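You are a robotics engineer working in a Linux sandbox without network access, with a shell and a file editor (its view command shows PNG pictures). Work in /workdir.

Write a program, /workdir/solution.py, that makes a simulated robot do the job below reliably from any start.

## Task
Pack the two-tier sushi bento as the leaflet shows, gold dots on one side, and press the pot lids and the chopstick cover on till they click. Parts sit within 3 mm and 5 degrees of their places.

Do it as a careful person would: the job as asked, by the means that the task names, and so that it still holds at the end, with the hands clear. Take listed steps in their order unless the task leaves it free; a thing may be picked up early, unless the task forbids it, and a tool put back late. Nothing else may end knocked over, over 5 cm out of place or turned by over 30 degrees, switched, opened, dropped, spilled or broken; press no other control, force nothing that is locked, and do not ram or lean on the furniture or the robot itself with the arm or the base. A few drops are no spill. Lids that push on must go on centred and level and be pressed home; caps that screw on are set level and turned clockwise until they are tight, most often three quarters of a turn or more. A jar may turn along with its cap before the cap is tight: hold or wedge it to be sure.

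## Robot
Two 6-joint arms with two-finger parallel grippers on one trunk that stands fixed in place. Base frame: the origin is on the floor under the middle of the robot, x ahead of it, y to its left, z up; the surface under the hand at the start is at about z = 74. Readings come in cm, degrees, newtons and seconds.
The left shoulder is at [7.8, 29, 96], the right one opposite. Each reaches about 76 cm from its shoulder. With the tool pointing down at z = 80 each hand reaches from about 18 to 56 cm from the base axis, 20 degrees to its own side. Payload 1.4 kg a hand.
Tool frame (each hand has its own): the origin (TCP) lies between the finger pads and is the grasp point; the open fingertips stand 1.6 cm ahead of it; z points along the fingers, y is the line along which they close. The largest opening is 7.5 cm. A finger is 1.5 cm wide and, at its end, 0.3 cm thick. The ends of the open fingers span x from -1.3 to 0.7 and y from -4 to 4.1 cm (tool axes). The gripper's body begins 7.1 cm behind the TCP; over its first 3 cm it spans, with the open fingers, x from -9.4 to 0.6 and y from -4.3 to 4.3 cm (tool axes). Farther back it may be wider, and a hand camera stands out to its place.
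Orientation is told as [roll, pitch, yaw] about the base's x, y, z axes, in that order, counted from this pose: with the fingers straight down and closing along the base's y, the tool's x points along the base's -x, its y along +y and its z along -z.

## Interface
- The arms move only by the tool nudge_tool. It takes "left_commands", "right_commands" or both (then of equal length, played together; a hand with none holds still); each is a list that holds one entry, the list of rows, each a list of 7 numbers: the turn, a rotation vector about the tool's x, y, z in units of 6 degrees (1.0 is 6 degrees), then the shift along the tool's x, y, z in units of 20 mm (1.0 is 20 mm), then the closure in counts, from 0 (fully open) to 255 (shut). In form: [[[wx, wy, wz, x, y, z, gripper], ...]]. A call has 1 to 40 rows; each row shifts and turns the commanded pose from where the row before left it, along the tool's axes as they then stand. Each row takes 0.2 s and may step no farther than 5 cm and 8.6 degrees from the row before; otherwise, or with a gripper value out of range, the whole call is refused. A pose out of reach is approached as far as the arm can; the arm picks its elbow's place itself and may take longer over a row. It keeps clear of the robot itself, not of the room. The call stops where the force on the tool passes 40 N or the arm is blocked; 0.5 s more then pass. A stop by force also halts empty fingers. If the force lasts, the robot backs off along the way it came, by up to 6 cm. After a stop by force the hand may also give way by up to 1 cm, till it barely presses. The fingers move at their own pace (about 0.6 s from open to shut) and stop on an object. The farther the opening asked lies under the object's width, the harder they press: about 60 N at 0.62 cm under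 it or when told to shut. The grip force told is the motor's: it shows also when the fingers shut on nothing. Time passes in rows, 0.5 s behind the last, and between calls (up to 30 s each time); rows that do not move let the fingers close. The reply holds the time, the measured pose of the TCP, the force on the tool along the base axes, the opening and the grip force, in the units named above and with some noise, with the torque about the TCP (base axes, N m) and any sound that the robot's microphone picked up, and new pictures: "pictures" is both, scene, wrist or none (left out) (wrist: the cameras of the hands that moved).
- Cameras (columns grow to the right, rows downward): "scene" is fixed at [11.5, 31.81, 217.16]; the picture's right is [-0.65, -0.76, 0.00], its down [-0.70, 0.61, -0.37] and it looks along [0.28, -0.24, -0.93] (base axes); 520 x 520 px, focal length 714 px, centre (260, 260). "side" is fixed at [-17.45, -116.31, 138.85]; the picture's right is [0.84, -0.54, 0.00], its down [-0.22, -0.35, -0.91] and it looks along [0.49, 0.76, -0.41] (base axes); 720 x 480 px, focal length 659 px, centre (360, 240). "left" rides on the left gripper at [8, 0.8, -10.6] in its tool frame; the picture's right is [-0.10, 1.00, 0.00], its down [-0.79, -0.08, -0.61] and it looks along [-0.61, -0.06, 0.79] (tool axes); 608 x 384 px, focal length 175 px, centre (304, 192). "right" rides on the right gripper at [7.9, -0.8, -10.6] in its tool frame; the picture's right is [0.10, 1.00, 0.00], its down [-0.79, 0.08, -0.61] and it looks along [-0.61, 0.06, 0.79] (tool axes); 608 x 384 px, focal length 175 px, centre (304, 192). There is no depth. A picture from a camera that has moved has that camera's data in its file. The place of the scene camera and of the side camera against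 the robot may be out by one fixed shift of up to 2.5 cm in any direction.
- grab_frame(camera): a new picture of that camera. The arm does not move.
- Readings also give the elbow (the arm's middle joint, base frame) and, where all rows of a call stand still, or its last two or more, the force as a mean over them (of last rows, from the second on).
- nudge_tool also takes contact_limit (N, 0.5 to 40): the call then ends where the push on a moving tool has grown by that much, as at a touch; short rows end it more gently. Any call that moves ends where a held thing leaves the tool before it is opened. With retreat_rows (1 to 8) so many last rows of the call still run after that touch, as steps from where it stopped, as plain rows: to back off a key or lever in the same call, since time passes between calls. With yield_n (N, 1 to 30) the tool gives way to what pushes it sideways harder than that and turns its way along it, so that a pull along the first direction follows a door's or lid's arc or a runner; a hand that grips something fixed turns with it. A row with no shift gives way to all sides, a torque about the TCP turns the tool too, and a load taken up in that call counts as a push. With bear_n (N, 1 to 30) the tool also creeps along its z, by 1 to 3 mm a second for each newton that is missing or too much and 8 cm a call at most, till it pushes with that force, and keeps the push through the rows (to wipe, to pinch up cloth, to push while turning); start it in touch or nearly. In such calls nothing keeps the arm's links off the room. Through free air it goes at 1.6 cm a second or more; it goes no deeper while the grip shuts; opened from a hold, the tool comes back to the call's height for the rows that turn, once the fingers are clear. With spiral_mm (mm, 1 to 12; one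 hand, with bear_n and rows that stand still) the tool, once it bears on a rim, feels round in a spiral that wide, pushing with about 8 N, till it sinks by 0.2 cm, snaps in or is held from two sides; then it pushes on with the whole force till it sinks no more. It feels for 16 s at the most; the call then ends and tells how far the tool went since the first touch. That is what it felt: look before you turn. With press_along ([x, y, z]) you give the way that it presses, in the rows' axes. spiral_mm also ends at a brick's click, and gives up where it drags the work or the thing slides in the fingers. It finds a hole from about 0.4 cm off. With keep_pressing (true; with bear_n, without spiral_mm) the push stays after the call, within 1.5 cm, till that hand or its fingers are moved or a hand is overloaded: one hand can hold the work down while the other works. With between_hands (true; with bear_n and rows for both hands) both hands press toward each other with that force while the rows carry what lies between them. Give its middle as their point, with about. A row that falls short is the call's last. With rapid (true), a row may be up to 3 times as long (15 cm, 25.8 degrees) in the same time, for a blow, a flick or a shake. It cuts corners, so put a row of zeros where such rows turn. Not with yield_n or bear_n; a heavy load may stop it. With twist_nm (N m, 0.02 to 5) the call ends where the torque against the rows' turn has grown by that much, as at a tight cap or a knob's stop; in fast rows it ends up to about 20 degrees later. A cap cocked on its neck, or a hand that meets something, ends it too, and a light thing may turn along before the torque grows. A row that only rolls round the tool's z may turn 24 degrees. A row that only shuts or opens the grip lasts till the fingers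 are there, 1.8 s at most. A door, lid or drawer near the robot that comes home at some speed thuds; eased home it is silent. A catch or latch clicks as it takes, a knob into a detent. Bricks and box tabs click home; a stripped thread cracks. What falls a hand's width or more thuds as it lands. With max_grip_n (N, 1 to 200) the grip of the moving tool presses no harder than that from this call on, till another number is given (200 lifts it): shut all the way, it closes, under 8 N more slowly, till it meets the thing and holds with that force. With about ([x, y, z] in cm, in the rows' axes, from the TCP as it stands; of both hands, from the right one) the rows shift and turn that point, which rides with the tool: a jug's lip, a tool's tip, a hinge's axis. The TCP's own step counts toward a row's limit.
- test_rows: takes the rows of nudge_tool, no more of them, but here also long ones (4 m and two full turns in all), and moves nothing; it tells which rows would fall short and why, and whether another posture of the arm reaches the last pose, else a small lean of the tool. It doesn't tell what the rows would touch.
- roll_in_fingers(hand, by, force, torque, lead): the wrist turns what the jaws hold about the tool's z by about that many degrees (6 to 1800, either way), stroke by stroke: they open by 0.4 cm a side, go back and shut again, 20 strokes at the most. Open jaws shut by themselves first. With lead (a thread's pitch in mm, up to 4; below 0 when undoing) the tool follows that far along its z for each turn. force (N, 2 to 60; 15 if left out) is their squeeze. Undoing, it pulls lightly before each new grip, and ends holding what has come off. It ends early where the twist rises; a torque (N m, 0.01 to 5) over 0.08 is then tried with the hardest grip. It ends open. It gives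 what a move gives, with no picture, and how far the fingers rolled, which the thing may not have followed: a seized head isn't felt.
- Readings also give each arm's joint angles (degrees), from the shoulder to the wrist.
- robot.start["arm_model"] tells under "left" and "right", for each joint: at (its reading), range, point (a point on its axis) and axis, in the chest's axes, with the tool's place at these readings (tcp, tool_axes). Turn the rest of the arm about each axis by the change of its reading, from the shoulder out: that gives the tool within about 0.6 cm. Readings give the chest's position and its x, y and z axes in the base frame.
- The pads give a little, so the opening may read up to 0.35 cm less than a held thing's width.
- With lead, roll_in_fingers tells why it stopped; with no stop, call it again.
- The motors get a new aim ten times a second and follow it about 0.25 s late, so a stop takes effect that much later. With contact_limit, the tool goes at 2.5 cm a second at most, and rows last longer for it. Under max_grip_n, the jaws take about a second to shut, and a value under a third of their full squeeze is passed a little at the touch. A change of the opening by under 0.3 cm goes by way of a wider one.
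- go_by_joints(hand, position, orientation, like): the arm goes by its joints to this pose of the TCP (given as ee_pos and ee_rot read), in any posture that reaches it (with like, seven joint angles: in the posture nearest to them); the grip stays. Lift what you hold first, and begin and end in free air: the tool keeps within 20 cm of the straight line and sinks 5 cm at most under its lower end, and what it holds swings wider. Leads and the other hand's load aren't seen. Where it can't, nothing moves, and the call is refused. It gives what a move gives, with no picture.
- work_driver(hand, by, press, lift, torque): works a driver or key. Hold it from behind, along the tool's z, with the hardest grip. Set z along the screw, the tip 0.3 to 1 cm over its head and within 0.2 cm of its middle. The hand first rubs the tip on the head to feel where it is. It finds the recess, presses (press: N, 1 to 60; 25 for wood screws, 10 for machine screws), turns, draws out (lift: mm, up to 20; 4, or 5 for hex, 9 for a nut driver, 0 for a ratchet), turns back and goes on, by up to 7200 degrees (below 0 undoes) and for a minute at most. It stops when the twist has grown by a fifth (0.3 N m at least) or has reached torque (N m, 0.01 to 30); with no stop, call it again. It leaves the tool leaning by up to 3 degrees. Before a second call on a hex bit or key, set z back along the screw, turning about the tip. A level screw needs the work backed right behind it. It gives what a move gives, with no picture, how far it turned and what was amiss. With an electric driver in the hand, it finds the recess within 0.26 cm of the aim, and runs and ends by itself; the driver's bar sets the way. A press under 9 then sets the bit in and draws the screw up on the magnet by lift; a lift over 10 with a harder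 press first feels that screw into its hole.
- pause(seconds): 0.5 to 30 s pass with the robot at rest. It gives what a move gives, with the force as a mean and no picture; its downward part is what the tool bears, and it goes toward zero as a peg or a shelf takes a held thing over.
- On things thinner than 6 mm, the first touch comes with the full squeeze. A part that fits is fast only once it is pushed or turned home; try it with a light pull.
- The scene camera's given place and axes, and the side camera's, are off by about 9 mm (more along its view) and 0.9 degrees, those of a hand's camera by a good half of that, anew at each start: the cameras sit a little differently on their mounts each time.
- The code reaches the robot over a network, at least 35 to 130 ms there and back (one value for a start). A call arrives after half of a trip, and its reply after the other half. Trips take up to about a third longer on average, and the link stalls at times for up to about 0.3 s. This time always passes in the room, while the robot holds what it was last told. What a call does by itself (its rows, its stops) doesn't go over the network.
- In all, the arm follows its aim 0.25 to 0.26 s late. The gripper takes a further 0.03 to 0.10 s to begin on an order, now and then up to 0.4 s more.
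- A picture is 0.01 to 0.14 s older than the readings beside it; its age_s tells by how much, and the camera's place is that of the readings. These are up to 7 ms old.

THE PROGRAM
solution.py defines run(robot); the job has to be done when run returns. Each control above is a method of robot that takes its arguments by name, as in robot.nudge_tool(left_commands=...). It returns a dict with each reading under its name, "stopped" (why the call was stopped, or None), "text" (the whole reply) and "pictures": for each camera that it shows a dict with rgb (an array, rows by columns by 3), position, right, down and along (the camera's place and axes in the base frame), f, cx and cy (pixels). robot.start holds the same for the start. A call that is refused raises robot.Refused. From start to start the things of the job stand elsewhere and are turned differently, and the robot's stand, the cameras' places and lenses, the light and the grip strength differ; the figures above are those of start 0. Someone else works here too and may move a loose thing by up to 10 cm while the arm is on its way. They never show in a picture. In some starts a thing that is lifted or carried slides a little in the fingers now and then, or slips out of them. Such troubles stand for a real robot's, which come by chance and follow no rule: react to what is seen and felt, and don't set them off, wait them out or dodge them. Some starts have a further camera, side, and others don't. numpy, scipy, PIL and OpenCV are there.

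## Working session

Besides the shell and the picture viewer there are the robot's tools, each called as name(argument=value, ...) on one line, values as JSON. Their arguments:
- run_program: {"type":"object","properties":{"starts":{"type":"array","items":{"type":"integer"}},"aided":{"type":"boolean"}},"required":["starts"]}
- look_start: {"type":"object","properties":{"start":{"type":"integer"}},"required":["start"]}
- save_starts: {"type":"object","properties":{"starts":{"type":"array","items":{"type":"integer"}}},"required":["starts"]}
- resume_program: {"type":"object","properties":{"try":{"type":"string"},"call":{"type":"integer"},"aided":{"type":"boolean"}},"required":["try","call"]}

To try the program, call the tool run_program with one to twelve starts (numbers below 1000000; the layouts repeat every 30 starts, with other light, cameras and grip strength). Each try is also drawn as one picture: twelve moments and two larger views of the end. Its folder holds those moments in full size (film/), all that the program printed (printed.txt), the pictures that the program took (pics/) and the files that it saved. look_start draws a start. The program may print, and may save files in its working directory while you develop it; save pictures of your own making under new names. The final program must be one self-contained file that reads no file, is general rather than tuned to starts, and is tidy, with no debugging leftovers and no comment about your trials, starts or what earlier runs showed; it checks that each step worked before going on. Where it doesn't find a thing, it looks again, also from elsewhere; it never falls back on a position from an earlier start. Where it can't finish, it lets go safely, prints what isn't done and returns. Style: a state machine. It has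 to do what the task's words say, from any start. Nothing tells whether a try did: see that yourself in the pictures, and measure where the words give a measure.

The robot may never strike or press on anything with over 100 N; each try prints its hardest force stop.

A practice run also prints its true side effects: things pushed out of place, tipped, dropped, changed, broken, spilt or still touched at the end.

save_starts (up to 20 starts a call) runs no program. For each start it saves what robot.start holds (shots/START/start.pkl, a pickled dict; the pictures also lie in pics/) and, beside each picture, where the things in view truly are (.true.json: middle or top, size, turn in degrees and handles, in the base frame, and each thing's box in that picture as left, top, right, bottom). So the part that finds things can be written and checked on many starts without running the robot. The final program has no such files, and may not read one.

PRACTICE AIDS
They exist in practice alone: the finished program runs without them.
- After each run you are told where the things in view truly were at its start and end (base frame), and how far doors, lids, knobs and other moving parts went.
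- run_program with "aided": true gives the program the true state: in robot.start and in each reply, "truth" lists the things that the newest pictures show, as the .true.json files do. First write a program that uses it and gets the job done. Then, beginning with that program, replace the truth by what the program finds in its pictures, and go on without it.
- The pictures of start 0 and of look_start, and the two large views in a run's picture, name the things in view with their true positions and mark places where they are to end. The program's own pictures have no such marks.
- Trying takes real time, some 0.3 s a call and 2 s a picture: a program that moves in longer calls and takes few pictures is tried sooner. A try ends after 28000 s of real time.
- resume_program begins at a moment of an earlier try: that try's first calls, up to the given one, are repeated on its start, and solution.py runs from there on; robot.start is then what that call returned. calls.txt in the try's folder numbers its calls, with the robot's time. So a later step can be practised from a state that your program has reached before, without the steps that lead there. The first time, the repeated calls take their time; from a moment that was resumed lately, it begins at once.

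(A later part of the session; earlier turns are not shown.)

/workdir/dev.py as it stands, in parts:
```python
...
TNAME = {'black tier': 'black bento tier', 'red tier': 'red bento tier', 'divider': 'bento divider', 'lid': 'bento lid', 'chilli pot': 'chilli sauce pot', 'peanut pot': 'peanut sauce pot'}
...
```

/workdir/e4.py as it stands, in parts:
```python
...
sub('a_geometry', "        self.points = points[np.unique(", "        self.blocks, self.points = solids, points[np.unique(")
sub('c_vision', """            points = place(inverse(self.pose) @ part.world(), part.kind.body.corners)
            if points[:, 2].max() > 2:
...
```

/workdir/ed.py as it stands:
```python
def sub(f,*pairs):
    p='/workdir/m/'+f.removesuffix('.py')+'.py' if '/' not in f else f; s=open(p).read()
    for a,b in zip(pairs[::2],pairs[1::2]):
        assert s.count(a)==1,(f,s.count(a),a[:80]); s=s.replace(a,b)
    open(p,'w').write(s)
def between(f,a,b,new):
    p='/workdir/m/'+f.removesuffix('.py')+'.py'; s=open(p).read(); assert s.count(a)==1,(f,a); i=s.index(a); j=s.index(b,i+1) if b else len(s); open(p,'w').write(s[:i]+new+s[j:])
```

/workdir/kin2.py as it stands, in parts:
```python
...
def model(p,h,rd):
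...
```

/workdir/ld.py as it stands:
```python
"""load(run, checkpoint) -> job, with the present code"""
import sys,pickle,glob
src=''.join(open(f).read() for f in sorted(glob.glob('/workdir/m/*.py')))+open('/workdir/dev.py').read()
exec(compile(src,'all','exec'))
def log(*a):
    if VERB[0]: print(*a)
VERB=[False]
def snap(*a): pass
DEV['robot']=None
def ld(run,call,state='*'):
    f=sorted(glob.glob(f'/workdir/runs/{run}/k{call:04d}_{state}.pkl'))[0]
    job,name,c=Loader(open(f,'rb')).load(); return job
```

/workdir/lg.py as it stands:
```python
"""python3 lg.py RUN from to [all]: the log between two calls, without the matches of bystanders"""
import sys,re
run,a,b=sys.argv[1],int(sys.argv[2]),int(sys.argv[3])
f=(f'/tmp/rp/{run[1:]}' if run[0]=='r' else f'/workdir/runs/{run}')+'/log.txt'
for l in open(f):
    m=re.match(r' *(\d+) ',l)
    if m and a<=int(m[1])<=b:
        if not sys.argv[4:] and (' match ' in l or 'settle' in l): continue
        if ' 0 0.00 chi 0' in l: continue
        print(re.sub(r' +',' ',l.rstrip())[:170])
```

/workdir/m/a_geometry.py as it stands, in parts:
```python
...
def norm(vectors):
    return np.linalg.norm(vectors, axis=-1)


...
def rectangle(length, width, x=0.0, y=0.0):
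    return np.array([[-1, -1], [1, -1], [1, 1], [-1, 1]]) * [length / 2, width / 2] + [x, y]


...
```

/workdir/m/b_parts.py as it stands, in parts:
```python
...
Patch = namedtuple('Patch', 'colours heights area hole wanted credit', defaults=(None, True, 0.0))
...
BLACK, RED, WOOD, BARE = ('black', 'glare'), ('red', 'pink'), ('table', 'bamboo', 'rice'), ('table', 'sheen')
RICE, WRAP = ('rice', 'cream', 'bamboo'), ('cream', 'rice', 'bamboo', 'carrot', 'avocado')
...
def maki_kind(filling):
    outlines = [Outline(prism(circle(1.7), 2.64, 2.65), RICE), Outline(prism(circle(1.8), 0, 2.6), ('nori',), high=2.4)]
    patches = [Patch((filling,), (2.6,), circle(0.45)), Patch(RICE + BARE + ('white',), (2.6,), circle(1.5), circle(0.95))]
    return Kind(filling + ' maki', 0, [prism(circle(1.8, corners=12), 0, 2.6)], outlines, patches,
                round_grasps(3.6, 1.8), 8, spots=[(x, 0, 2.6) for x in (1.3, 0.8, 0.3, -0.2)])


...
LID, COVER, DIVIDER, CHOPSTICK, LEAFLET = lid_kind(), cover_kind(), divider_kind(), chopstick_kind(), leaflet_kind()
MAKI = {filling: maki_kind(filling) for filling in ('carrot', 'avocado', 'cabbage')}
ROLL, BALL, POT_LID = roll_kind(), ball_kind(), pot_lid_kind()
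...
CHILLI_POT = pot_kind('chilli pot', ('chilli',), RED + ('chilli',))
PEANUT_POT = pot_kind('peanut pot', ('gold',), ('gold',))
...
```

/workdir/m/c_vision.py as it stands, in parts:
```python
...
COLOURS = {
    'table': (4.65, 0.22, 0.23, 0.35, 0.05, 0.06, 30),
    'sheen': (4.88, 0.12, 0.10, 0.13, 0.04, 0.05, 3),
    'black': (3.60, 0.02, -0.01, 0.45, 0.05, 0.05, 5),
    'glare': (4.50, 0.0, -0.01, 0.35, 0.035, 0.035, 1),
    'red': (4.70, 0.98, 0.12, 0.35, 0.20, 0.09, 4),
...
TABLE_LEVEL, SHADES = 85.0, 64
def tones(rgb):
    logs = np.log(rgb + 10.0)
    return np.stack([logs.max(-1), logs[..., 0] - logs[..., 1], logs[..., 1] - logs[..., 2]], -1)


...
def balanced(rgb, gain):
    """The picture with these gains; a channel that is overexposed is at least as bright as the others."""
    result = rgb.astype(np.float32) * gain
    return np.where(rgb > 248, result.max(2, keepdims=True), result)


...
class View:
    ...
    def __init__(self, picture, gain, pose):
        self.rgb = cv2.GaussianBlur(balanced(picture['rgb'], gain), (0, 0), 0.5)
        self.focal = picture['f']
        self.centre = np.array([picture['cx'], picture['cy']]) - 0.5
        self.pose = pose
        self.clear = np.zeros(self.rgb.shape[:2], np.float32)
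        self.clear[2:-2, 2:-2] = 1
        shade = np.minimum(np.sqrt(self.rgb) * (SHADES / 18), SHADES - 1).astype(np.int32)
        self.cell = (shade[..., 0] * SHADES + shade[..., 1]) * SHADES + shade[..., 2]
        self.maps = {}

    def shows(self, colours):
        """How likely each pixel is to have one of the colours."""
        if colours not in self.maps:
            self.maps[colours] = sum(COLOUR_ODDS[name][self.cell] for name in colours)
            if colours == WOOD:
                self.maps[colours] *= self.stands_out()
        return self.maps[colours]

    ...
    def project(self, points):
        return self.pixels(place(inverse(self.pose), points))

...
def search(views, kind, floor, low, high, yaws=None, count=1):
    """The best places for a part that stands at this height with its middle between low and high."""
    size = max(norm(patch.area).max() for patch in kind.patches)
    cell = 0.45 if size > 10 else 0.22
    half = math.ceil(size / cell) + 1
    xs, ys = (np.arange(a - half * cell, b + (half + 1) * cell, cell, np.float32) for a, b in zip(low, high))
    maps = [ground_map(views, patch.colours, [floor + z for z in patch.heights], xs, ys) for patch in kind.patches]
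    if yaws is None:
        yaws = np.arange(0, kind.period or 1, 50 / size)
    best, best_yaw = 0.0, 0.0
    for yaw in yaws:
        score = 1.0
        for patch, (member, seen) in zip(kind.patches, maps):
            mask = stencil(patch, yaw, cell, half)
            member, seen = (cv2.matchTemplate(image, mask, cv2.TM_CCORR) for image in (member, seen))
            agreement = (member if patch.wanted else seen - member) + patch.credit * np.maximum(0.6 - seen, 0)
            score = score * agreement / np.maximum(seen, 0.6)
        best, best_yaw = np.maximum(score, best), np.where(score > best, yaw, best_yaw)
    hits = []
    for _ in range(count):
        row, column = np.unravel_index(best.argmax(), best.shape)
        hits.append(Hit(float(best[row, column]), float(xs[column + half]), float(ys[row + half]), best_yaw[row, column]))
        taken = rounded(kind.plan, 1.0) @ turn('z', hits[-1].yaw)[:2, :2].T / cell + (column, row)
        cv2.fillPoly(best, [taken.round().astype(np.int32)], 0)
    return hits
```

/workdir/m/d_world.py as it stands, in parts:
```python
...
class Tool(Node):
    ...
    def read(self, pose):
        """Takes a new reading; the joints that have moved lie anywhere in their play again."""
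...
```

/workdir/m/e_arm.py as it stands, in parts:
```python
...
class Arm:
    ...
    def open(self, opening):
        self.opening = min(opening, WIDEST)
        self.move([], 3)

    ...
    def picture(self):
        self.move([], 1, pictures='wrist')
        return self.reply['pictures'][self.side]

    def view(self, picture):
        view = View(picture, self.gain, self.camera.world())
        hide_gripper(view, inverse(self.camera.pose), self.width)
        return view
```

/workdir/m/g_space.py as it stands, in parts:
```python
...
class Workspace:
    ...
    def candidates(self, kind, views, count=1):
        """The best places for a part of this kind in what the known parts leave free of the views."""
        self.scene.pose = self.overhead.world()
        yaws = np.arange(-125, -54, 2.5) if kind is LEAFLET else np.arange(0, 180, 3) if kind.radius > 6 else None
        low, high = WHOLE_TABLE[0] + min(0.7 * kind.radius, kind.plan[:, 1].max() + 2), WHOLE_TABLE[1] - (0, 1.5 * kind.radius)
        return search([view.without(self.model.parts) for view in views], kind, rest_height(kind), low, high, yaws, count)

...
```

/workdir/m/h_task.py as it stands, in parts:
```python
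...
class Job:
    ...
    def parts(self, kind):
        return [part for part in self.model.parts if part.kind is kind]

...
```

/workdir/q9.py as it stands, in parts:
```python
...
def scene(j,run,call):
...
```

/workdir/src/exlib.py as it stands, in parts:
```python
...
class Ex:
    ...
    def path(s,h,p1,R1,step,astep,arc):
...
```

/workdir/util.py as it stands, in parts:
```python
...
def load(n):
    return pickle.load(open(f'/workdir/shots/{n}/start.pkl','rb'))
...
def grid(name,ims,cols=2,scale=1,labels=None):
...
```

```bash
cd /workdir && export OMP_NUM_THREADS=1 && cat > b9.py <<'EOF'
from q9 import *
import util
res={}; ims=[]
def even(view,lo=1):
    rgb=view.rgb; t=tones(rgb); table=((np.abs(t[...,1:]-COLOURS['table'][1:3]).max(2)<0.08)&(rgb[...,1]<1.3*TABLE_LEVEL)).astype(np.float32)
    lev=(cv2.GaussianBlur(table*rgb[...,1],(0,0),15)+0.02*TABLE_LEVEL)/(cv2.GaussianBlur(table,(0,0),15)+0.02)
    g=np.clip(TABLE_LEVEL/lev,lo,1.8)[...,None]; v=copy.copy(view); v.rgb=rgb*g
    shade=np.minimum(np.sqrt(v.rgb)*(SHADES/18),SHADES-1).astype(np.int32); v.cell=(shade[...,0]*SHADES+shade[...,1])*SHADES+shade[...,2]; v.maps={}
    return v
for d in sorted(glob.glob('/workdir/runs/032*')+glob.glob('/workdir/runs/029*')):
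    run=d.split('/')[-1]; f=sorted(glob.glob(d+'/k*_CHOOSE.pkl'))[0]; call=int(os.path.basename(f)[1:5])
    try: j=ld(run,call,'CHOOSE')
    except Exception as e: print(run,e); continue
    scene(j,run,call); sp=j.space
    R=pickle.load(open(d+'/replies.pkl','rb')); T=[o['truth'] for n,a,o in R if 'scene' in o['pictures'] and o['call']<=call and o.get('truth')]
    if not T: continue
    T=T[-1]; T=T['things'] if isinstance(T,dict) else T
    allp=list(sp.model.parts); ev=even(sp.scene)
    if run[-2:] in('27','22'): ims+=[np.clip(x.rgb,0,255).astype(np.uint8) for x in (sp.scene,ev)]
    for k in (*MAKI.values(),BALL,CHILLI_POT,PEANUT_POT,ROLL):
        sp.model.parts[:]=[p for p in allp if p.kind.large or p.kind in (LEAFLET,DIVIDER,ROLL) and p.kind is not k]
        orig=k.patches
        if 'maki' in k.name: k.patches=[orig[0],orig[1]._replace(colours=RICE+('white',))]
        for name,v in (('now',sp.scene),('even',ev)):
            for h in sp.candidates(k,[v],3 if 'maki' in k.name else 2):
                ok=any(t['name']==TNAME.get(k.name,k.name) and math.dist(t['centre'][:2],h[1:3])<2.5 for t in T)
                res.setdefault((k.name,ok,name),[]).append((round(h.score,2),run[-2:],round(h.x),round(h.y)))
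        k.patches=orig
for k,v in sorted(res.items()): v=sorted(v,reverse=not k[1]); print(k,len(v),v[:2],[x[0] for x in v[2:7]])
util.grid('a',ims,2,1)
EOF
python b9.py
```

```text
('avocado maki', False, 'even') 24 [(0.23, '11', 25, 29), (0.13, '22', 25, 23)] [0.12, 0.12, 0.11, 0.09, 0.09]
('avocado maki', False, 'now') 24 [(0.09, 't0', 40, 26), (0.08, 't7', 70, 21)] [0.08, 0.05, 0.05, 0.03, 0.03]
('avocado maki', True, 'even') 48 [(0.43, '22', 42, 38), (0.45, 't0', 70, 5)] [0.46, 0.47, 0.48, 0.49, 0.49]
('avocado maki', True, 'now') 48 [(0.05, '27', 40, 32), (0.06, '22', 42, 38)] [0.07, 0.07, 0.09, 0.1, 0.11]
('cabbage maki', False, 'even') 24 [(0.0, 't9', 28, -15), (0.0, 't8', 31, 3)] [0.0, 0.0, 0.0, 0.0, 0.0]
('cabbage maki', False, 'now') 24 [(0.0, 't9', 42, -74), (0.0, 't8', 31, 4)] [0.0, 0.0, 0.0, 0.0, 0.0]
('cabbage maki', True, 'even') 48 [(0.24, '22', 41, 5), (0.28, '22', 56, 18)] [0.3, 0.3, 0.31, 0.31, 0.32]
('cabbage maki', True, 'now') 48 [(0.0, '27', 21, -3), (0.07, 't5', 48, 22)] [0.07, 0.08, 0.13, 0.13, 0.19]
('carrot maki', False, 'even') 24 [(0.06, '14', 28, -77), (0.02, 't0', 34, -36)] [0.02, 0.02, 0.01, 0.01, 0.01]
('carrot maki', False, 'now') 24 [(0.06, '14', 28, -77), (0.03, '11', 81, 5)] [0.02, 0.02, 0.01, 0.01, 0.01]
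('carrot maki', True, 'even') 48 [(0.35, '27', 53, 5), (0.37, '22', 65, 33)] [0.37, 0.38, 0.4, 0.4, 0.41]
('carrot maki', True, 'now') 48 [(0.09, '22', 65, 33), (0.1, '27', 53, 5)] [0.1, 0.12, 0.17, 0.19, 0.22]
('chilli pot', False, 'even') 18 [(0.69, '11', 71, -26), (0.24, 't0', 63, -50)] [0.22, 0.22, 0.18, 0.18, 0.16]
('chilli pot', False, 'now') 17 [(0.68, '11', 71, -26), (0.24, 't0', 63, -50)] [0.22, 0.18, 0.18, 0.16, 0.16]
('chilli pot', True, 'even') 30 [(0.13, '27', 26, -69), (0.14, '29', 47, -70)] [0.15, 0.17, 0.18, 0.19, 0.19]
('chilli pot', True, 'now') 31 [(0.13, '27', 26, -69), (0.14, '29', 47, -70)] [0.15, 0.17, 0.17, 0.18, 0.19]
('peanut pot', False, 'even') 21 [(0.33, '27', 55, -61), (0.22, '17', 69, 12)] [0.21, 0.17, 0.17, 0.17, 0.17]
('peanut pot', False, 'now') 20 [(0.32, '27', 55, -61), (0.17, '11', 44, -59)] [0.16, 0.15, 0.14, 0.14, 0.14]
('peanut pot', True, 'even') 27 [(0.13, 't0', 35, -37), (0.19, '20', 26, -65)] [0.19, 0.19, 0.2, 0.26, 0.44]
('peanut pot', True, 'now') 28 [(0.13, 't0', 35, -37), (0.15, '22', 30, -63)] [0.19, 0.19, 0.2, 0.2, 0.26]
('rice ball', False, 'even') 24 [(0.31, '11', 67, -17), (0.24, 't9', 26, -14)] [0.24, 0.2, 0.2, 0.19, 0.18]
('rice ball', False, 'now') 25 [(0.38, '25', 88, -1), (0.33, '11', 83, 6)] [0.25, 0.21, 0.18, 0.18, 0.18]
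('rice ball', True, 'even') 24 [(0.21, 't9', 32, -5), (0.32, '12', 18, 4)] [0.35, 0.4, 0.41, 0.42, 0.44]
('rice ball', True, 'now') 23 [(0.21, 't9', 32, -5), (0.27, '27', 24, 6)] [0.44, 0.45, 0.45, 0.46, 0.52]
('rice paper roll', False, 'even') 27 [(0.49, 't5', 49, 15), (0.48, '27', 25, 5)] [0.47, 0.46, 0.46, 0.45, 0.44]
('rice paper roll', False, 'now') 24 [(0.43, '29', 34, -88), (0.41, 't0', 60, 12)] [0.4, 0.39, 0.39, 0.37, 0.37]
('rice paper roll', True, 'even') 21 [(0.43, '12', 45, -1), (0.45, '14', 48, -10)] [0.47, 0.52, 0.55, 0.56, 0.56]
('rice paper roll', True, 'now') 24 [(0.4, '22', 49, 7), (0.47, '25', 49, 7)] [0.49, 0.49, 0.5, 0.53, 0.55]
```

View /workdir/v/a.png

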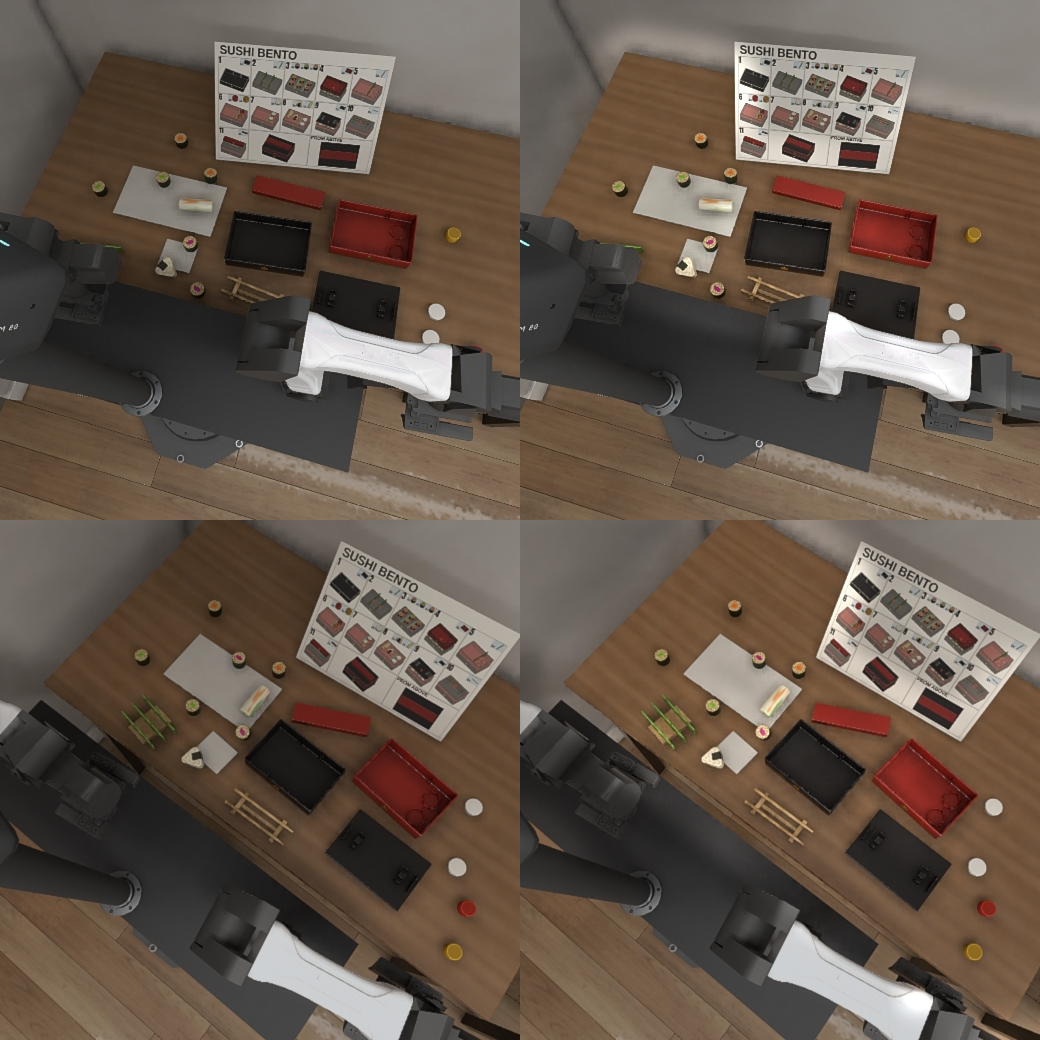

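```bash
cd /workdir && export OMP_NUM_THREADS=1 && cat > b9.py <<'EOF'
from q9 import *
import util
res={}; ims=[]
def even(view,sig,pr,hi):
    rgb=view.rgb; t=tones(rgb); table=((np.abs(t[...,1:]-COLOURS['table'][1:3]).max(2)<0.08)&(rgb[...,1]<1.3*TABLE_LEVEL)).astype(np.float32)
    lev=(cv2.GaussianBlur(table*rgb[...,1],(0,0),sig)+pr*TABLE_LEVEL)/(cv2.GaussianBlur(table,(0,0),sig)+pr)
    g=np.clip(TABLE_LEVEL/lev,1,hi)[...,None]; v=copy.copy(view); v.rgb=rgb*g
    shade=np.minimum(np.sqrt(v.rgb)*(SHADES/18),SHADES-1).astype(np.int32); v.cell=(shade[...,0]*SHADES+shade[...,1])*SHADES+shade[...,2]; v.maps={}
    return v
P0=ROLL.patches; plan=rectangle(3.0,8.6)
for d in sorted(glob.glob('/workdir/runs/032*')+glob.glob('/workdir/runs/029*')):
    run=d.split('/')[-1]; f=sorted(glob.glob(d+'/k*_CHOOSE.pkl'))[0]; call=int(os.path.basename(f)[1:5])
    j=ld(run,call,'CHOOSE'); scene(j,run,call); sp=j.space
    R=pickle.load(open(d+'/replies.pkl','rb')); T=[o['truth'] for n,a,o in R if 'scene' in o['pictures'] and o['call']<=call and o.get('truth')]
    T=T[-1]; T=T['things'] if isinstance(T,dict) else T
    allp=list(sp.model.parts); V=(('now',sp.scene),('e25',even(sp.scene,25,.05,1.6)))
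    for k in (*MAKI.values(),ROLL):
        sp.model.parts[:]=[p for p in allp if p.kind.large or p.kind in (LEAFLET,DIVIDER,ROLL) and p.kind is not k]
        orig=k.patches
        if 'maki' in k.name: k.patches=[orig[0],orig[1]._replace(colours=RICE+('white',))]
        for name,v in V:
          for pn,P in ((('',k.patches),) if k is not ROLL else (('',P0),('nowhite',P0+[Patch(('white','table','sheen'),(2.5,),rectangle(2.0,7.6),wanted=False)]))):
            k.patches=P; H=sp.candidates(k,[v],3 if 'maki' in k.name else 2); oks=[]
            for h in H:
                ok=any(t['name']==TNAME.get(k.name,k.name) and math.dist(t['centre'][:2],h[1:3])<2.5 for t in T); oks.append(ok)
                res.setdefault((k.name,ok,name+pn),[]).append((round(h.score,2),run[-2:],round(h.x),round(h.y)))
            if k is ROLL and not oks[0]:
                print(run,name,pn,oks,np.array(H).round(2).tolist())
            if k is ROLL and name=='e25' and not pn:
                t=[t for t in T if t['name']==k.name][0]; u=v.project(np.array([t['centre']]))[0].astype(int); ims.append(np.clip(v.rgb[u[1]-30:u[1]+30,u[0]-30:u[0]+30],0,255).astype(np.uint8))
        k.patches=orig
for k,v in sorted(res.items()): v=sorted(v,reverse=not k[1]); print(k,len(v),v[:2],[x[0] for x in v[2:7]])
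util.grid('a',ims,8,3)
EOF
python b9.py
```

```text
029_start12 e25  [False, True] [[0.47, 23.69, 3.99, 0.0], [0.43, 42.39, -0.63, 78.02]]
029_start12 e25 nowhite [False, False] [[0.33, 41.95, -0.63, 78.02], [0.28, 23.91, 3.99, 8.67]]
029_start27 e25  [False, False] [[0.49, 26.99, 5.09, 173.37], [0.48, 36.89, 21.37, 0.0]]
029_start27 e25 nowhite [False, True] [[0.39, 36.89, 21.15, 0.0], [0.39, 43.05, 3.33, 17.34]]
032_start14 e25  [False, True] [[0.47, 52.51, 13.23, 86.68], [0.44, 48.11, -10.09, 69.35]]
032_start22 e25  [False, False] [[0.53, 43.05, 26.21, 0.0], [0.45, 51.85, 5.53, 86.68]]
032_start22 e25 nowhite [False, False] [[0.42, 43.05, 24.67, 0.0], [0.34, 46.35, 17.85, 60.68]]
032_start5 e25  [False, False] [[0.5, 45.47, 15.21, 95.35], [0.46, 31.83, -2.61, 95.35]]
032_start5 e25 nowhite [False, False] [[0.37, 45.25, 14.99, 95.35], [0.29, 31.83, -2.61, 95.35]]
('avocado maki', False, 'e25') 24 [(0.16, '11', 25, 29), (0.11, 't6', 29, 18)] [0.09, 0.09, 0.08, 0.08, 0.08]
('avocado maki', False, 'now') 24 [(0.09, 't0', 40, 26), (0.08, 't7', 70, 21)] [0.08, 0.05, 0.05, 0.03, 0.03]
('avocado maki', True, 'e25') 48 [(0.39, '22', 42, 38), (0.44, '27', 41, 32)] [0.45, 0.46, 0.46, 0.47, 0.48]
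('avocado maki', True, 'now') 48 [(0.05, '27', 40, 32), (0.06, '22', 42, 38)] [0.07, 0.07, 0.09, 0.1, 0.11]
('cabbage maki', False, 'e25') 24 [(0.0, 't9', 42, -74), (0.0, 't8', 31, 4)] [0.0, 0.0, 0.0, 0.0, 0.0]
('cabbage maki', False, 'now') 24 [(0.0, 't9', 42, -74), (0.0, 't8', 31, 4)] [0.0, 0.0, 0.0, 0.0, 0.0]
('cabbage maki', True, 'e25') 48 [(0.27, '25', 52, 42), (0.28, '27', 21, -3)] [0.29, 0.3, 0.31, 0.31, 0.32]
('cabbage maki', True, 'now') 48 [(0.0, '27', 21, -3), (0.07, 't5', 48, 22)] [0.07, 0.08, 0.13, 0.13, 0.19]
('carrot maki', False, 'e25') 24 [(0.08, '11', 81, 5), (0.06, '14', 28, -77)] [0.02, 0.02, 0.01, 0.01, 0.01]
('carrot maki', False, 'now') 24 [(0.06, '14', 28, -77), (0.03, '11', 81, 5)] [0.02, 0.02, 0.01, 0.01, 0.01]
('carrot maki', True, 'e25') 48 [(0.34, '23', 24, 14), (0.34, '27', 61, 16)] [0.35, 0.37, 0.37, 0.38, 0.41]
('carrot maki', True, 'now') 48 [(0.09, '22', 65, 33), (0.1, '27', 53, 5)] [0.1, 0.12, 0.17, 0.19, 0.22]
('rice paper roll', False, 'e25') 27 [(0.53, '22', 43, 26), (0.5, 't5', 45, 15)] [0.49, 0.48, 0.47, 0.47, 0.46]
('rice paper roll', False, 'e25nowhite') 27 [(0.42, '22', 43, 25), (0.39, '27', 37, 21)] [0.37, 0.34, 0.33, 0.32, 0.29]
('rice paper roll', False, 'now') 24 [(0.43, '29', 34, -88), (0.41, 't0', 60, 12)] [0.4, 0.39, 0.39, 0.37, 0.37]
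('rice paper roll', False, 'nownowhite') 24 [(0.28, '29', 34, -88), (0.24, 't9', 26, -13)] [0.22, 0.22, 0.22, 0.22, 0.21]
('rice paper roll', True, 'e25') 21 [(0.43, '12', 42, -1), (0.43, '25', 49, 7)] [0.44, 0.52, 0.55, 0.57, 0.57]
('rice paper roll', True, 'e25nowhite') 21 [(0.28, '25', 50, 7), (0.28, 't9', 74, -2)] [0.29, 0.32, 0.32, 0.33, 0.34]
('rice paper roll', True, 'now') 24 [(0.4, '22', 49, 7), (0.47, '25', 49, 7)] [0.49, 0.49, 0.5, 0.53, 0.55]
('rice paper roll', True, 'nownowhite') 24 [(0.2, '22', 49, 7), (0.25, '25', 49, 7)] [0.27, 0.29, 0.29, 0.31, 0.32]
```

View /workdir/v/a.png

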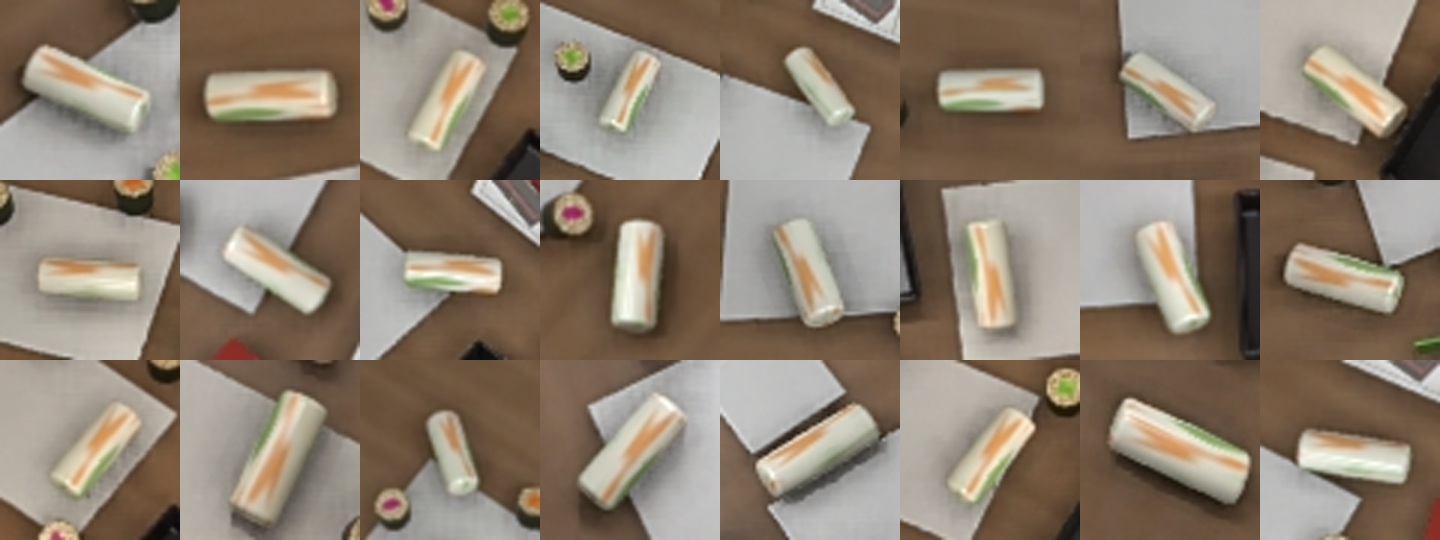

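```bash
cd /workdir && export OMP_NUM_THREADS=1 && python - <<'EOF'
s=open('/workdir/b9.py').read()
s=s.replace("for k in (*MAKI.values(),ROLL):","for k in (ROLL,):").replace("(('',P0),('nowhite',P0+[Patch(('white','table','sheen'),(2.5,),rectangle(2.0,7.6),wanted=False)]))",
"(('a',P0+[Patch(('carrot',),(2.8,),rectangle(1.6,6))]),('b',P0+[Patch(('carrot','bamboo','avocado','green'),(2.8,),rectangle(2,7))]),('c',P0+[Patch(('carrot','bamboo','avocado','rice'),(2.8,),rectangle(2,7))]),('d',[P0[0],Patch(('carrot','bamboo','avocado'),(2.8,),rectangle(2,7))]))").replace("V=(('now',sp.scene),('e25',even(sp.scene,25,.05,1.6)))","V=(('e25',even(sp.scene,25,.05,1.6)),)").replace("util.grid('a',ims,8,3)","")
open('/workdir/b10.py','w').write(s)
EOF
python b10.py
```

```text
029_start0 e25 a [False, False] [[0.04, 59.77, 41.61, 95.35], [0.03, 35.13, 13.23, 52.01]]
029_start0 e25 b [False, False] [[0.09, 39.53, 23.13, 8.67], [0.07, 71.21, 2.23, 26.01]]
029_start0 e25 c [False, False] [[0.14, 20.83, -47.27, 0.0], [0.12, 59.11, 11.69, 86.68]]
029_start0 e25 d [False, False] [[0.07, 59.55, 11.69, 87.83], [0.06, 39.31, 23.79, 10.98]]
029_start11 e25 a [False, False] [[0.06, 51.63, 14.55, 34.67], [0.04, 54.05, 3.99, 78.02]]
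029_start11 e25 b [False, False] [[0.12, 25.23, 28.19, 164.7], [0.12, 27.65, 25.99, 173.37]]
029_start12 e25 a [False, False] [[0.06, 42.17, 22.25, 95.35], [0.04, 31.83, 30.17, 121.36]]
029_start12 e25 b [False, False] [[0.1, 27.43, 23.13, 164.7], [0.09, 24.57, 23.57, 173.37]]
029_start16 e25 a [False, False] [[0.05, 47.89, 13.67, 69.35], [0.04, 30.07, 4.87, 112.69]]
029_start17 e25 a [False, False] [[0.04, 41.29, -7.89, 164.7], [0.04, 71.65, 2.45, 112.69]]
029_start17 e25 b [False, False] [[0.17, 30.73, 4.87, 26.01], [0.11, 35.57, 2.67, 34.67]]
029_start17 e25 c [False, False] [[0.13, 59.55, 2.89, 78.02], [0.09, 70.55, 14.11, 147.36]]
029_start17 e25 d [False, False] [[0.08, 31.17, 4.21, 32.94], [0.06, 34.25, 5.75, 120.77]]
029_start18 e25 a [False, False] [[0.05, 61.53, -1.73, 164.7], [0.04, 52.51, 12.79, 138.7]]
029_start21 e25 a [False, False] [[0.04, 41.51, -5.91, 78.02], [0.04, 73.41, 7.73, 95.35]]
029_start21 e25 b [False, False] [[0.09, 31.83, 11.25, 173.37], [0.08, 63.07, -7.89, 138.7]]
029_start21 e25 c [False, False] [[0.15, 62.63, -10.31, 34.67], [0.14, 19.29, -66.63, 0.0]]
029_start21 e25 d [False, False] [[0.07, 62.85, -10.53, 32.94], [0.06, 64.17, -7.23, 131.75]]
029_start25 e25 a [False, False] [[0.07, 40.63, 13.01, 164.7], [0.05, 31.61, 13.67, 104.02]]
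029_start25 e25 b [False, False] [[0.07, 40.41, 13.01, 156.03], [0.06, 31.61, 13.89, 104.02]]
029_start27 e25 a [False, False] [[0.05, 51.19, 3.77, 121.36], [0.04, 62.41, 17.63, 138.7]]
029_start27 e25 b [False, False] [[0.07, 48.33, 17.19, 0.0], [0.05, 51.19, 3.77, 121.36]]
029_start27 e25 c [False, True] [[0.12, 48.33, 17.19, 0.0], [0.09, 43.27, 5.53, 17.34]]
029_start27 e25 d [False, False] [[0.09, 46.13, 17.63, 65.87], [0.07, 47.01, 14.11, 153.71]]
029_start29 e25 a [False, False] [[0.03, 47.45, 11.69, 147.36], [0.03, 40.85, 1.13, 52.01]]
029_start29 e25 b [False, False] [[0.05, 41.51, 25.11, 156.03], [0.04, 65.71, 13.23, 156.03]]
029_start29 e25 c [False, False] [[0.15, 19.29, -30.99, 86.68], [0.14, 19.29, -33.85, 104.02]]
029_start29 e25 d [False, False] [[0.04, 66.15, 15.87, 10.98], [0.04, 41.29, 25.55, 142.73]]
029_start6 e25 a [False, False] [[0.04, 34.25, 0.91, 147.36], [0.03, 22.37, 3.99, 147.36]]
029_start9 e25 a [False, False] [[0.04, 44.37, 16.75, 34.67], [0.03, 43.93, -9.43, 34.67]]
029_start9 e25 b [False, False] [[0.07, 41.29, -85.99, 60.68], [0.05, 42.17, -1.73, 69.35]]
029_start9 e25 c [False, False] [[0.14, 19.29, -46.83, 173.37], [0.14, 20.39, -87.75, 8.67]]
029_start9 e25 d [False, False] [[0.08, 41.29, -86.21, 65.87], [0.05, 43.71, -84.23, 164.69]]
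032_start10 e25 a [False, False] [[0.06, 63.07, -0.85, 34.67], [0.04, 61.53, 12.79, 138.7]]
032_start10 e25 b [False, False] [[0.11, 30.95, 16.53, 164.7], [0.08, 27.87, 17.19, 164.7]]
032_start10 e25 d [False, False] [[0.07, 63.29, -1.29, 32.94], [0.05, 30.51, 13.67, 175.67]]
032_start14 e25 a [False, False] [[0.11, 68.13, -2.17, 164.7], [0.05, 58.01, 0.03, 69.35]]
032_start14 e25 b [False, False] [[0.12, 68.13, -2.17, 164.7], [0.08, 63.51, -8.55, 86.68]]
032_start14 e25 c [False, False] [[0.16, 68.13, -2.17, 164.7], [0.11, 63.07, -8.33, 95.35]]
032_start14 e25 d [False, True] [[0.12, 69.01, -1.95, 10.98], [0.08, 48.77, -9.65, 98.81]]
032_start19 e25 a [False, False] [[0.04, 44.81, 13.67, 138.7], [0.04, 63.07, 11.91, 112.69]]
032_start19 e25 b [False, False] [[0.05, 28.31, -4.59, 86.68], [0.04, 45.03, 13.45, 130.03]]
032_start19 e25 c [False, True] [[0.1, 25.45, -5.47, 138.7], [0.09, 37.77, -8.55, 112.69]]
032_start19 e25 d [False, False] [[0.05, 28.53, -4.15, 98.81], [0.04, 45.03, 13.45, 131.75]]
032_start20 e25 a [False, False] [[0.05, 56.25, 7.73, 78.02], [0.04, 33.59, 27.31, 138.7]]
032_start22 e25 a [False, False] [[0.06, 62.41, 7.51, 78.02], [0.04, 65.93, 34.13, 138.7]]
032_start22 e25 b [False, False] [[0.13, 27.21, 24.01, 26.01], [0.09, 29.63, 25.55, 78.02]]
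032_start22 e25 d [False, True] [[0.13, 27.21, 24.23, 32.94], [0.1, 48.99, 6.85, 98.81]]
032_start23 e25 a [False, False] [[0.05, 67.47, 36.99, 121.36], [0.03, 25.89, 13.67, 78.02]]
032_start23 e25 b [False, False] [[0.06, 47.45, 24.01, 43.34], [0.05, 67.91, 37.21, 121.36]]
032_start23 e25 d [False, True] [[0.07, 47.89, 24.01, 32.94], [0.06, 46.57, 13.67, 98.81]]
032_start24 e25 a [False, False] [[0.04, 67.91, -5.03, 34.67], [0.03, 30.51, -4.15, 138.7]]
032_start24 e25 b [False, False] [[0.05, 68.35, -5.25, 34.67], [0.04, 39.09, 19.17, 156.03]]
032_start24 e25 c [False, False] [[0.17, 20.39, -81.37, 173.37], [0.17, 20.17, -91.71, 8.67]]
032_start24 e25 d [False, False] [[0.05, 68.57, -5.03, 43.92], [0.04, 34.25, -1.73, 109.79]]
032_start26 e25 a [False, False] [[0.07, 70.55, -5.69, 26.01], [0.04, 40.41, -8.77, 104.02]]
032_start26 e25 b [False, False] [[0.08, 70.77, -6.13, 26.01], [0.07, 41.29, -8.55, 104.02]]
032_start26 e25 c [False, False] [[0.13, 41.29, -8.55, 104.02], [0.12, 19.51, -18.89, 0.0]]
032_start26 e25 d [False, False] [[0.08, 70.55, -6.13, 21.96], [0.07, 41.29, -8.55, 98.81]]
032_start3 e25 a [False, False] [[0.05, 57.35, -1.95, 95.35], [0.04, 44.81, 20.49, 34.67]]
032_start3 e25 b [False, False] [[0.05, 30.29, 8.61, 164.7], [0.04, 57.35, -1.95, 104.02]]
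032_start3 e25 c [False, False] [[0.11, 24.35, -62.01, 173.37], [0.1, 20.61, -33.63, 0.0]]
032_start3 e25 d [False, False] [[0.05, 57.13, -1.95, 98.81], [0.04, 30.29, 8.61, 164.69]]
032_start5 e25 a [False, False] [[0.06, 43.27, 8.83, 121.36], [0.04, 25.89, -10.97, 130.03]]
032_start5 e25 b [False, False] [[0.1, 26.33, 12.13, 164.7], [0.1, 60.65, -10.31, 86.68]]
032_start5 e25 c [False, True] [[0.14, 60.43, -10.31, 86.68], [0.14, 49.43, -8.11, 95.35]]
032_start7 e25 a [False, False] [[0.04, 61.31, 20.49, 34.67], [0.02, 64.83, 20.27, 121.36]]
032_start7 e25 b [False, False] [[0.1, 40.63, 21.15, 164.7], [0.08, 33.81, 21.37, 164.7]]
032_start7 e25 c [False, False] [[0.14, 25.01, -84.01, 0.0], [0.12, 27.87, -81.37, 86.68]]
032_start8 e25 a [False, False] [[0.05, 35.13, 5.09, 104.02], [0.03, 29.85, 2.01, 147.36]]
032_start8 e25 b [False, False] [[0.06, 29.63, 31.49, 164.7], [0.05, 34.69, 4.87, 104.02]]
032_start8 e25 c [False, False] [[0.08, 46.13, 30.61, 121.36], [0.08, 62.63, 33.69, 138.7]]
032_start8 e25 d [False, False] [[0.05, 34.47, 4.65, 109.79], [0.04, 46.57, 31.71, 142.73]]
('rice paper roll', False, 'e25a') 48 [(0.11, '14', 68, -2), (0.07, '26', 71, -6)] [0.07, 0.06, 0.06, 0.06, 0.06]
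('rice paper roll', False, 'e25b') 44 [(0.17, '17', 31, 5), (0.13, '22', 27, 24)] [0.12, 0.12, 0.12, 0.11, 0.11]
('rice paper roll', False, 'e25c') 35 [(0.17, '24', 20, -81), (0.17, '24', 20, -92)] [0.16, 0.15, 0.15, 0.14, 0.14]
('rice paper roll', False, 'e25d') 36 [(0.13, '22', 27, 24), (0.12, '14', 69, -2)] [0.1, 0.1, 0.09, 0.09, 0.08]
('rice paper roll', True, 'e25b') 4 [(0.09, '16', 60, 5), (0.09, '18', 76, 13)] [0.1, 0.1]
('rice paper roll', True, 'e25c') 13 [(0.09, '19', 38, -9), (0.09, '27', 43, 6)] [0.11, 0.11, 0.11, 0.13, 0.14]
('rice paper roll', True, 'e25d') 12 [(0.06, '23', 47, 14), (0.07, 't7', 71, 20)] [0.08, 0.08, 0.09, 0.1, 0.1]
```

```bash
cd /workdir && export OMP_NUM_THREADS=1 && cat > /tmp/e3.py <<'EOF'
from ed import *
sub('b_parts', """Patch(RICE + BARE + ('white',), (2.6,)""", """Patch(RICE + ('white',), (2.6,)""")
sub('c_vision', '''        self.rgb = cv2.GaussianBlur(balanced(picture['rgb'], gain), (0, 0), 0.5)
''', '''        self.paint(cv2.GaussianBlur(balanced(picture['rgb'], gain), (0, 0), 0.5))
''', '''        shade = np.minimum(np.sqrt(self.rgb) * (SHADES / 18), SHADES - 1).astype(np.int32)
        self.cell = (shade[..., 0] * SHADES + shade[..., 1]) * SHADES + shade[..., 2]
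        self.maps = {}
''', '''
    def paint(self, rgb):
        shade = np.minimum(np.sqrt(rgb) * (SHADES / 18), SHADES - 1).astype(np.int32)
        self.rgb, self.maps = rgb, {}
        self.cell = (shade[..., 0] * SHADES + shade[..., 1]) * SHADES + shade[..., 2]

    def evened(self):
        """The view with more light where the table shows dim."""
        view, rgb = copy.copy(self), self.rgb[::4, ::4]
        level = rgb[..., 1] / TABLE_LEVEL
        table = np.float32((np.abs(tones(rgb)[..., 1:] - COLOURS['table'][1:3]).max(2) < 0.08) & (level < 1.3))
        weight, total = (cv2.GaussianBlur(image, (0, 0), 6) + 0.05 for image in (table, table * level))
        view.paint(self.rgb * cv2.resize(np.clip(weight / total, 1, 1.6), self.clear.shape[::-1])[..., None])
        return view
''', '''    size = max(norm(patch.area).max() for patch in kind.patches)
''', '''    views = [view.evened() if kind in MAKI.values() else view for view in views]
    size = max(norm(patch.area).max() for patch in kind.patches)
''')
EOF
python /tmp/e3.py && sed -i "s/V=(('now',sp.scene),('e25',even(sp.scene,25,.05,1.6)))/V=(('now',sp.scene),)/; s/for k in (\*MAKI.values(),ROLL):/for k in MAKI.values():/; /^util.grid/d" b9.py && python b9.py
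```

```text
('avocado maki', False, 'now') 24 [(0.19, '11', 25, 29), (0.1, 't6', 29, 18)] [0.09, 0.09, 0.08, 0.08, 0.08]
('avocado maki', True, 'now') 48 [(0.39, '22', 42, 38), (0.43, '27', 41, 32)] [0.45, 0.45, 0.46, 0.47, 0.48]
('cabbage maki', False, 'now') 24 [(0.0, 't9', 28, -15), (0.0, 't8', 31, 4)] [0.0, 0.0, 0.0, 0.0, 0.0]
('cabbage maki', True, 'now') 48 [(0.27, '22', 56, 18), (0.27, '25', 52, 42)] [0.27, 0.3, 0.31, 0.32, 0.32]
('carrot maki', False, 'now') 24 [(0.07, '11', 81, 5), (0.06, '14', 28, -77)] [0.02, 0.02, 0.01, 0.01, 0.01]
('carrot maki', True, 'now') 48 [(0.34, '24', 67, -3), (0.34, '27', 53, 5)] [0.35, 0.37, 0.38, 0.4, 0.41]
```

```bash
cd /workdir && python lg.py 032_start10 1350 1440 | grep -v 'descend\|route\|rise\|swing\|TRUTH' | cut -c1-130 | head -70
```

```text
1351 ends 0 0.1 0.11 0.83 0.51/0.76
1351 snap 267 ['chopstick', 'lid'] [True, True]
1351 align 1.40: 0.11 1.44 0.3
1361 ends 0 0.0 0.10 0.82 0.34/0.75
1361 snap 268 ['chopstick', 'lid'] [True, True]
1361 seated? [0. 0. 0.] [ 0.09 0.01 0.02 0.18 -0.02 -0.07] 0
1361 STATE RELEASE 20 chopstick real 1462
1366 STATE CHECK 20 chopstick real 1466
1368 ends 0 0.1 1.02 2.06 1.22/2.32
1368 snap 269 ['lid', 'chopstick'] [True, True]
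1368 CHECK chopstick [ 0.03 -0.01 0.02 0.53 0.28 -0.16]
1368 flat [ 0.01 -0.01] 0.02 0.2
1368 STATE CHOOSE 20 chopstick real 1469
1368 STATE LOCATE 20 chopstick real 1469
1370 snap 270 ['chopstick'] [True]
1372 snap 271 ['chopstick'] [True]
1374 snap 272 ['chopstick'] [False]
1376 snap 273 ['chopstick'] [True]
1378 snap 274 ['chopstick'] [False]
1378 TROUBLE the chopstick is not where it was
1378 STATE RECOVER 20 chopstick real 1486
1381 found chopstick [ 0.8 19.4 -0.08 90. ]
1381 STATE CHOOSE 20 chopstick real 1494
1381 STATE LOCATE 20 chopstick real 1494
1384 snap 275 ['chopstick'] [False]
1386 snap 276 ['chopstick'] [True]
1388 snap 277 ['chopstick'] [False]
1388 TROUBLE the chopstick is not where it was
1388 STATE RECOVER 20 chopstick real 1509
1391 STATE CHOOSE 20 chopstick real 1517
1391 STATE SEARCH 20 chopstick real 1517
1395 snap 278 [] []
1397 snap 279 [] []
1399 snap 280 [] []
1401 snap 281 [] []
1403 ends 0 0.1 0.84 1.89 1.08/2.31
1403 snap 282 [] []
1405 snap 283 [] []
1407 snap 284 [] []
1411 snap 285 [] []
1413 snap 286 [] []
1415 snap 287 [] []
1415 found chopstick [ 0.8 19.4 0.14 90. ]
1417 ends 1 3.5 1.67 1.29 1.43/1.47
1417 snap 288 ['chopstick'] [True]
1419 ends 1 3.5 1.67 1.53 1.72/1.33
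1419 snap 289 ['chopstick'] [True]
1421 snap 290 ['chopstick'] [False]
1423 snap 291 ['chopstick'] [False]
1423 found chopstick [ 0.67 49.1 18.18 0. ]
1425 snap 292 ['chopstick'] [True]
1427 snap 293 ['chopstick'] [True]
1429 snap 294 ['chopstick'] [False]
1431 snap 295 ['chopstick'] [True]
1433 snap 296 ['chopstick'] [False]
1433 found chopstick [ 0.65 25.78 -27.36 102. ]
1436 ends 1 -0.2 2.46 1.45 2.10/2.36
1436 snap 297 ['chopstick'] [True]
1436 STATE PLAN 20 chopstick real 1606
1436 move chopstick right 0.7 lid [ 0.05 -0. 1.55 7.81 -0. 178.9 ]
1436 STATE APPROACH 20 chopstick real 1606
1438 ends 0 0.0 0.58 1.37 0.84/1.35
1438 snap 298 ['chopstick'] [True]
```

```bash
cd /workdir && export OMP_NUM_THREADS=1 && grep -h -m2 'found chopstick \[' runs/03[12]*/log.txt runs/029*/log.txt | awk '{gsub(/[\[\]]/," "); printf "(%s %.0f %.0f %.0f) ", $4,$5,$6,$7}'; cat > /tmp/t5.py <<'EOF'
from q9 import *
import util
run='032_start10'; j=ld(run,49,'CHOOSE') if glob.glob(f'/workdir/runs/{run}/k0049_CHOOSE*') else ld(run,int(os.path.basename(sorted(glob.glob(f'/workdir/runs/{run}/k*CHOOSE*'))[0])[1:5]),'CHOOSE'); scene(j,run,40); v=j.space.scene
u=v.project(np.array([[20,-12,75.]]))[0].astype(int); sl=np.s_[u[1]-110:u[1]+90,max(u[0]-130,0):u[0]+130]
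util.grid('a',[np.clip(v.rgb[sl]*1.3,0,255).astype(np.uint8),(np.repeat(v.shows(WOOD)[sl][...,None],3,2)*255).astype(np.uint8)],2,3)
EOF
python /tmp/t5.py
```

```text
(0.8 40 -22 96) (0.7 37 -23 96) (0.73 39 -20 96) (0.63 35 -20 96) (0.67 41 -12 111) (0.64 38 -13 111) (0.7 35 -27 78) (0.65 31 -27 78) (0.8 35 -13 75) (0.71 32 -12 75) (0.69 26 -15 84) (0.47 28 -12 174) (0.79 19 0 90) (0.75 29 -26 105) (0.71 28 -30 102) (0.65 32 -30 102) (0.58 24 -27 90) (0.47 22 -27 90) (0.74 29 -25 81) (0.66 26 -24 81) (0.84 20 -4 90) (0.83 28 -11 90) (0.69 26 -6 96) (0.58 30 -6 96) (0.68 33 -31 84) (0.64 30 -31 84) (0.66 29 -28 84) (0.62 33 -28 84) (0.63 32 -20 90) (0.59 36 -20 90) (0.78 32 -29 84) (0.72 28 -28 84) (0.67 30 -16 87) (0.59 33 -16 87) (0.78 28 -10 90) (0.76 24 -10 90) (0.78 38 -8 87) (0.7 34 -8 90) (0.81 31 -10 87) (0.75 27 -10 87) (0.72 24 -19 87) (0.54 22 -20 87) (0.73 39 -20 96) (0.63 35 -20 96) (0.73 35 -30 78) (0.65 31 -29 78) (0.67 41 -12 111) (0.64 38 -13 111) (0.69 35 -27 78) (0.64 31 -27 78) (0.77 35 -13 75) (0.69 32 -12 75) (0.69 26 -15 84) (0.47 28 -12 174) (0.64 35 -20 90) (0.6 32 -22 90) (0.76 27 -20 90) (0.72 24 -20 90) (0.6 33 -32 93) (0.55 29 -32 90) 
```

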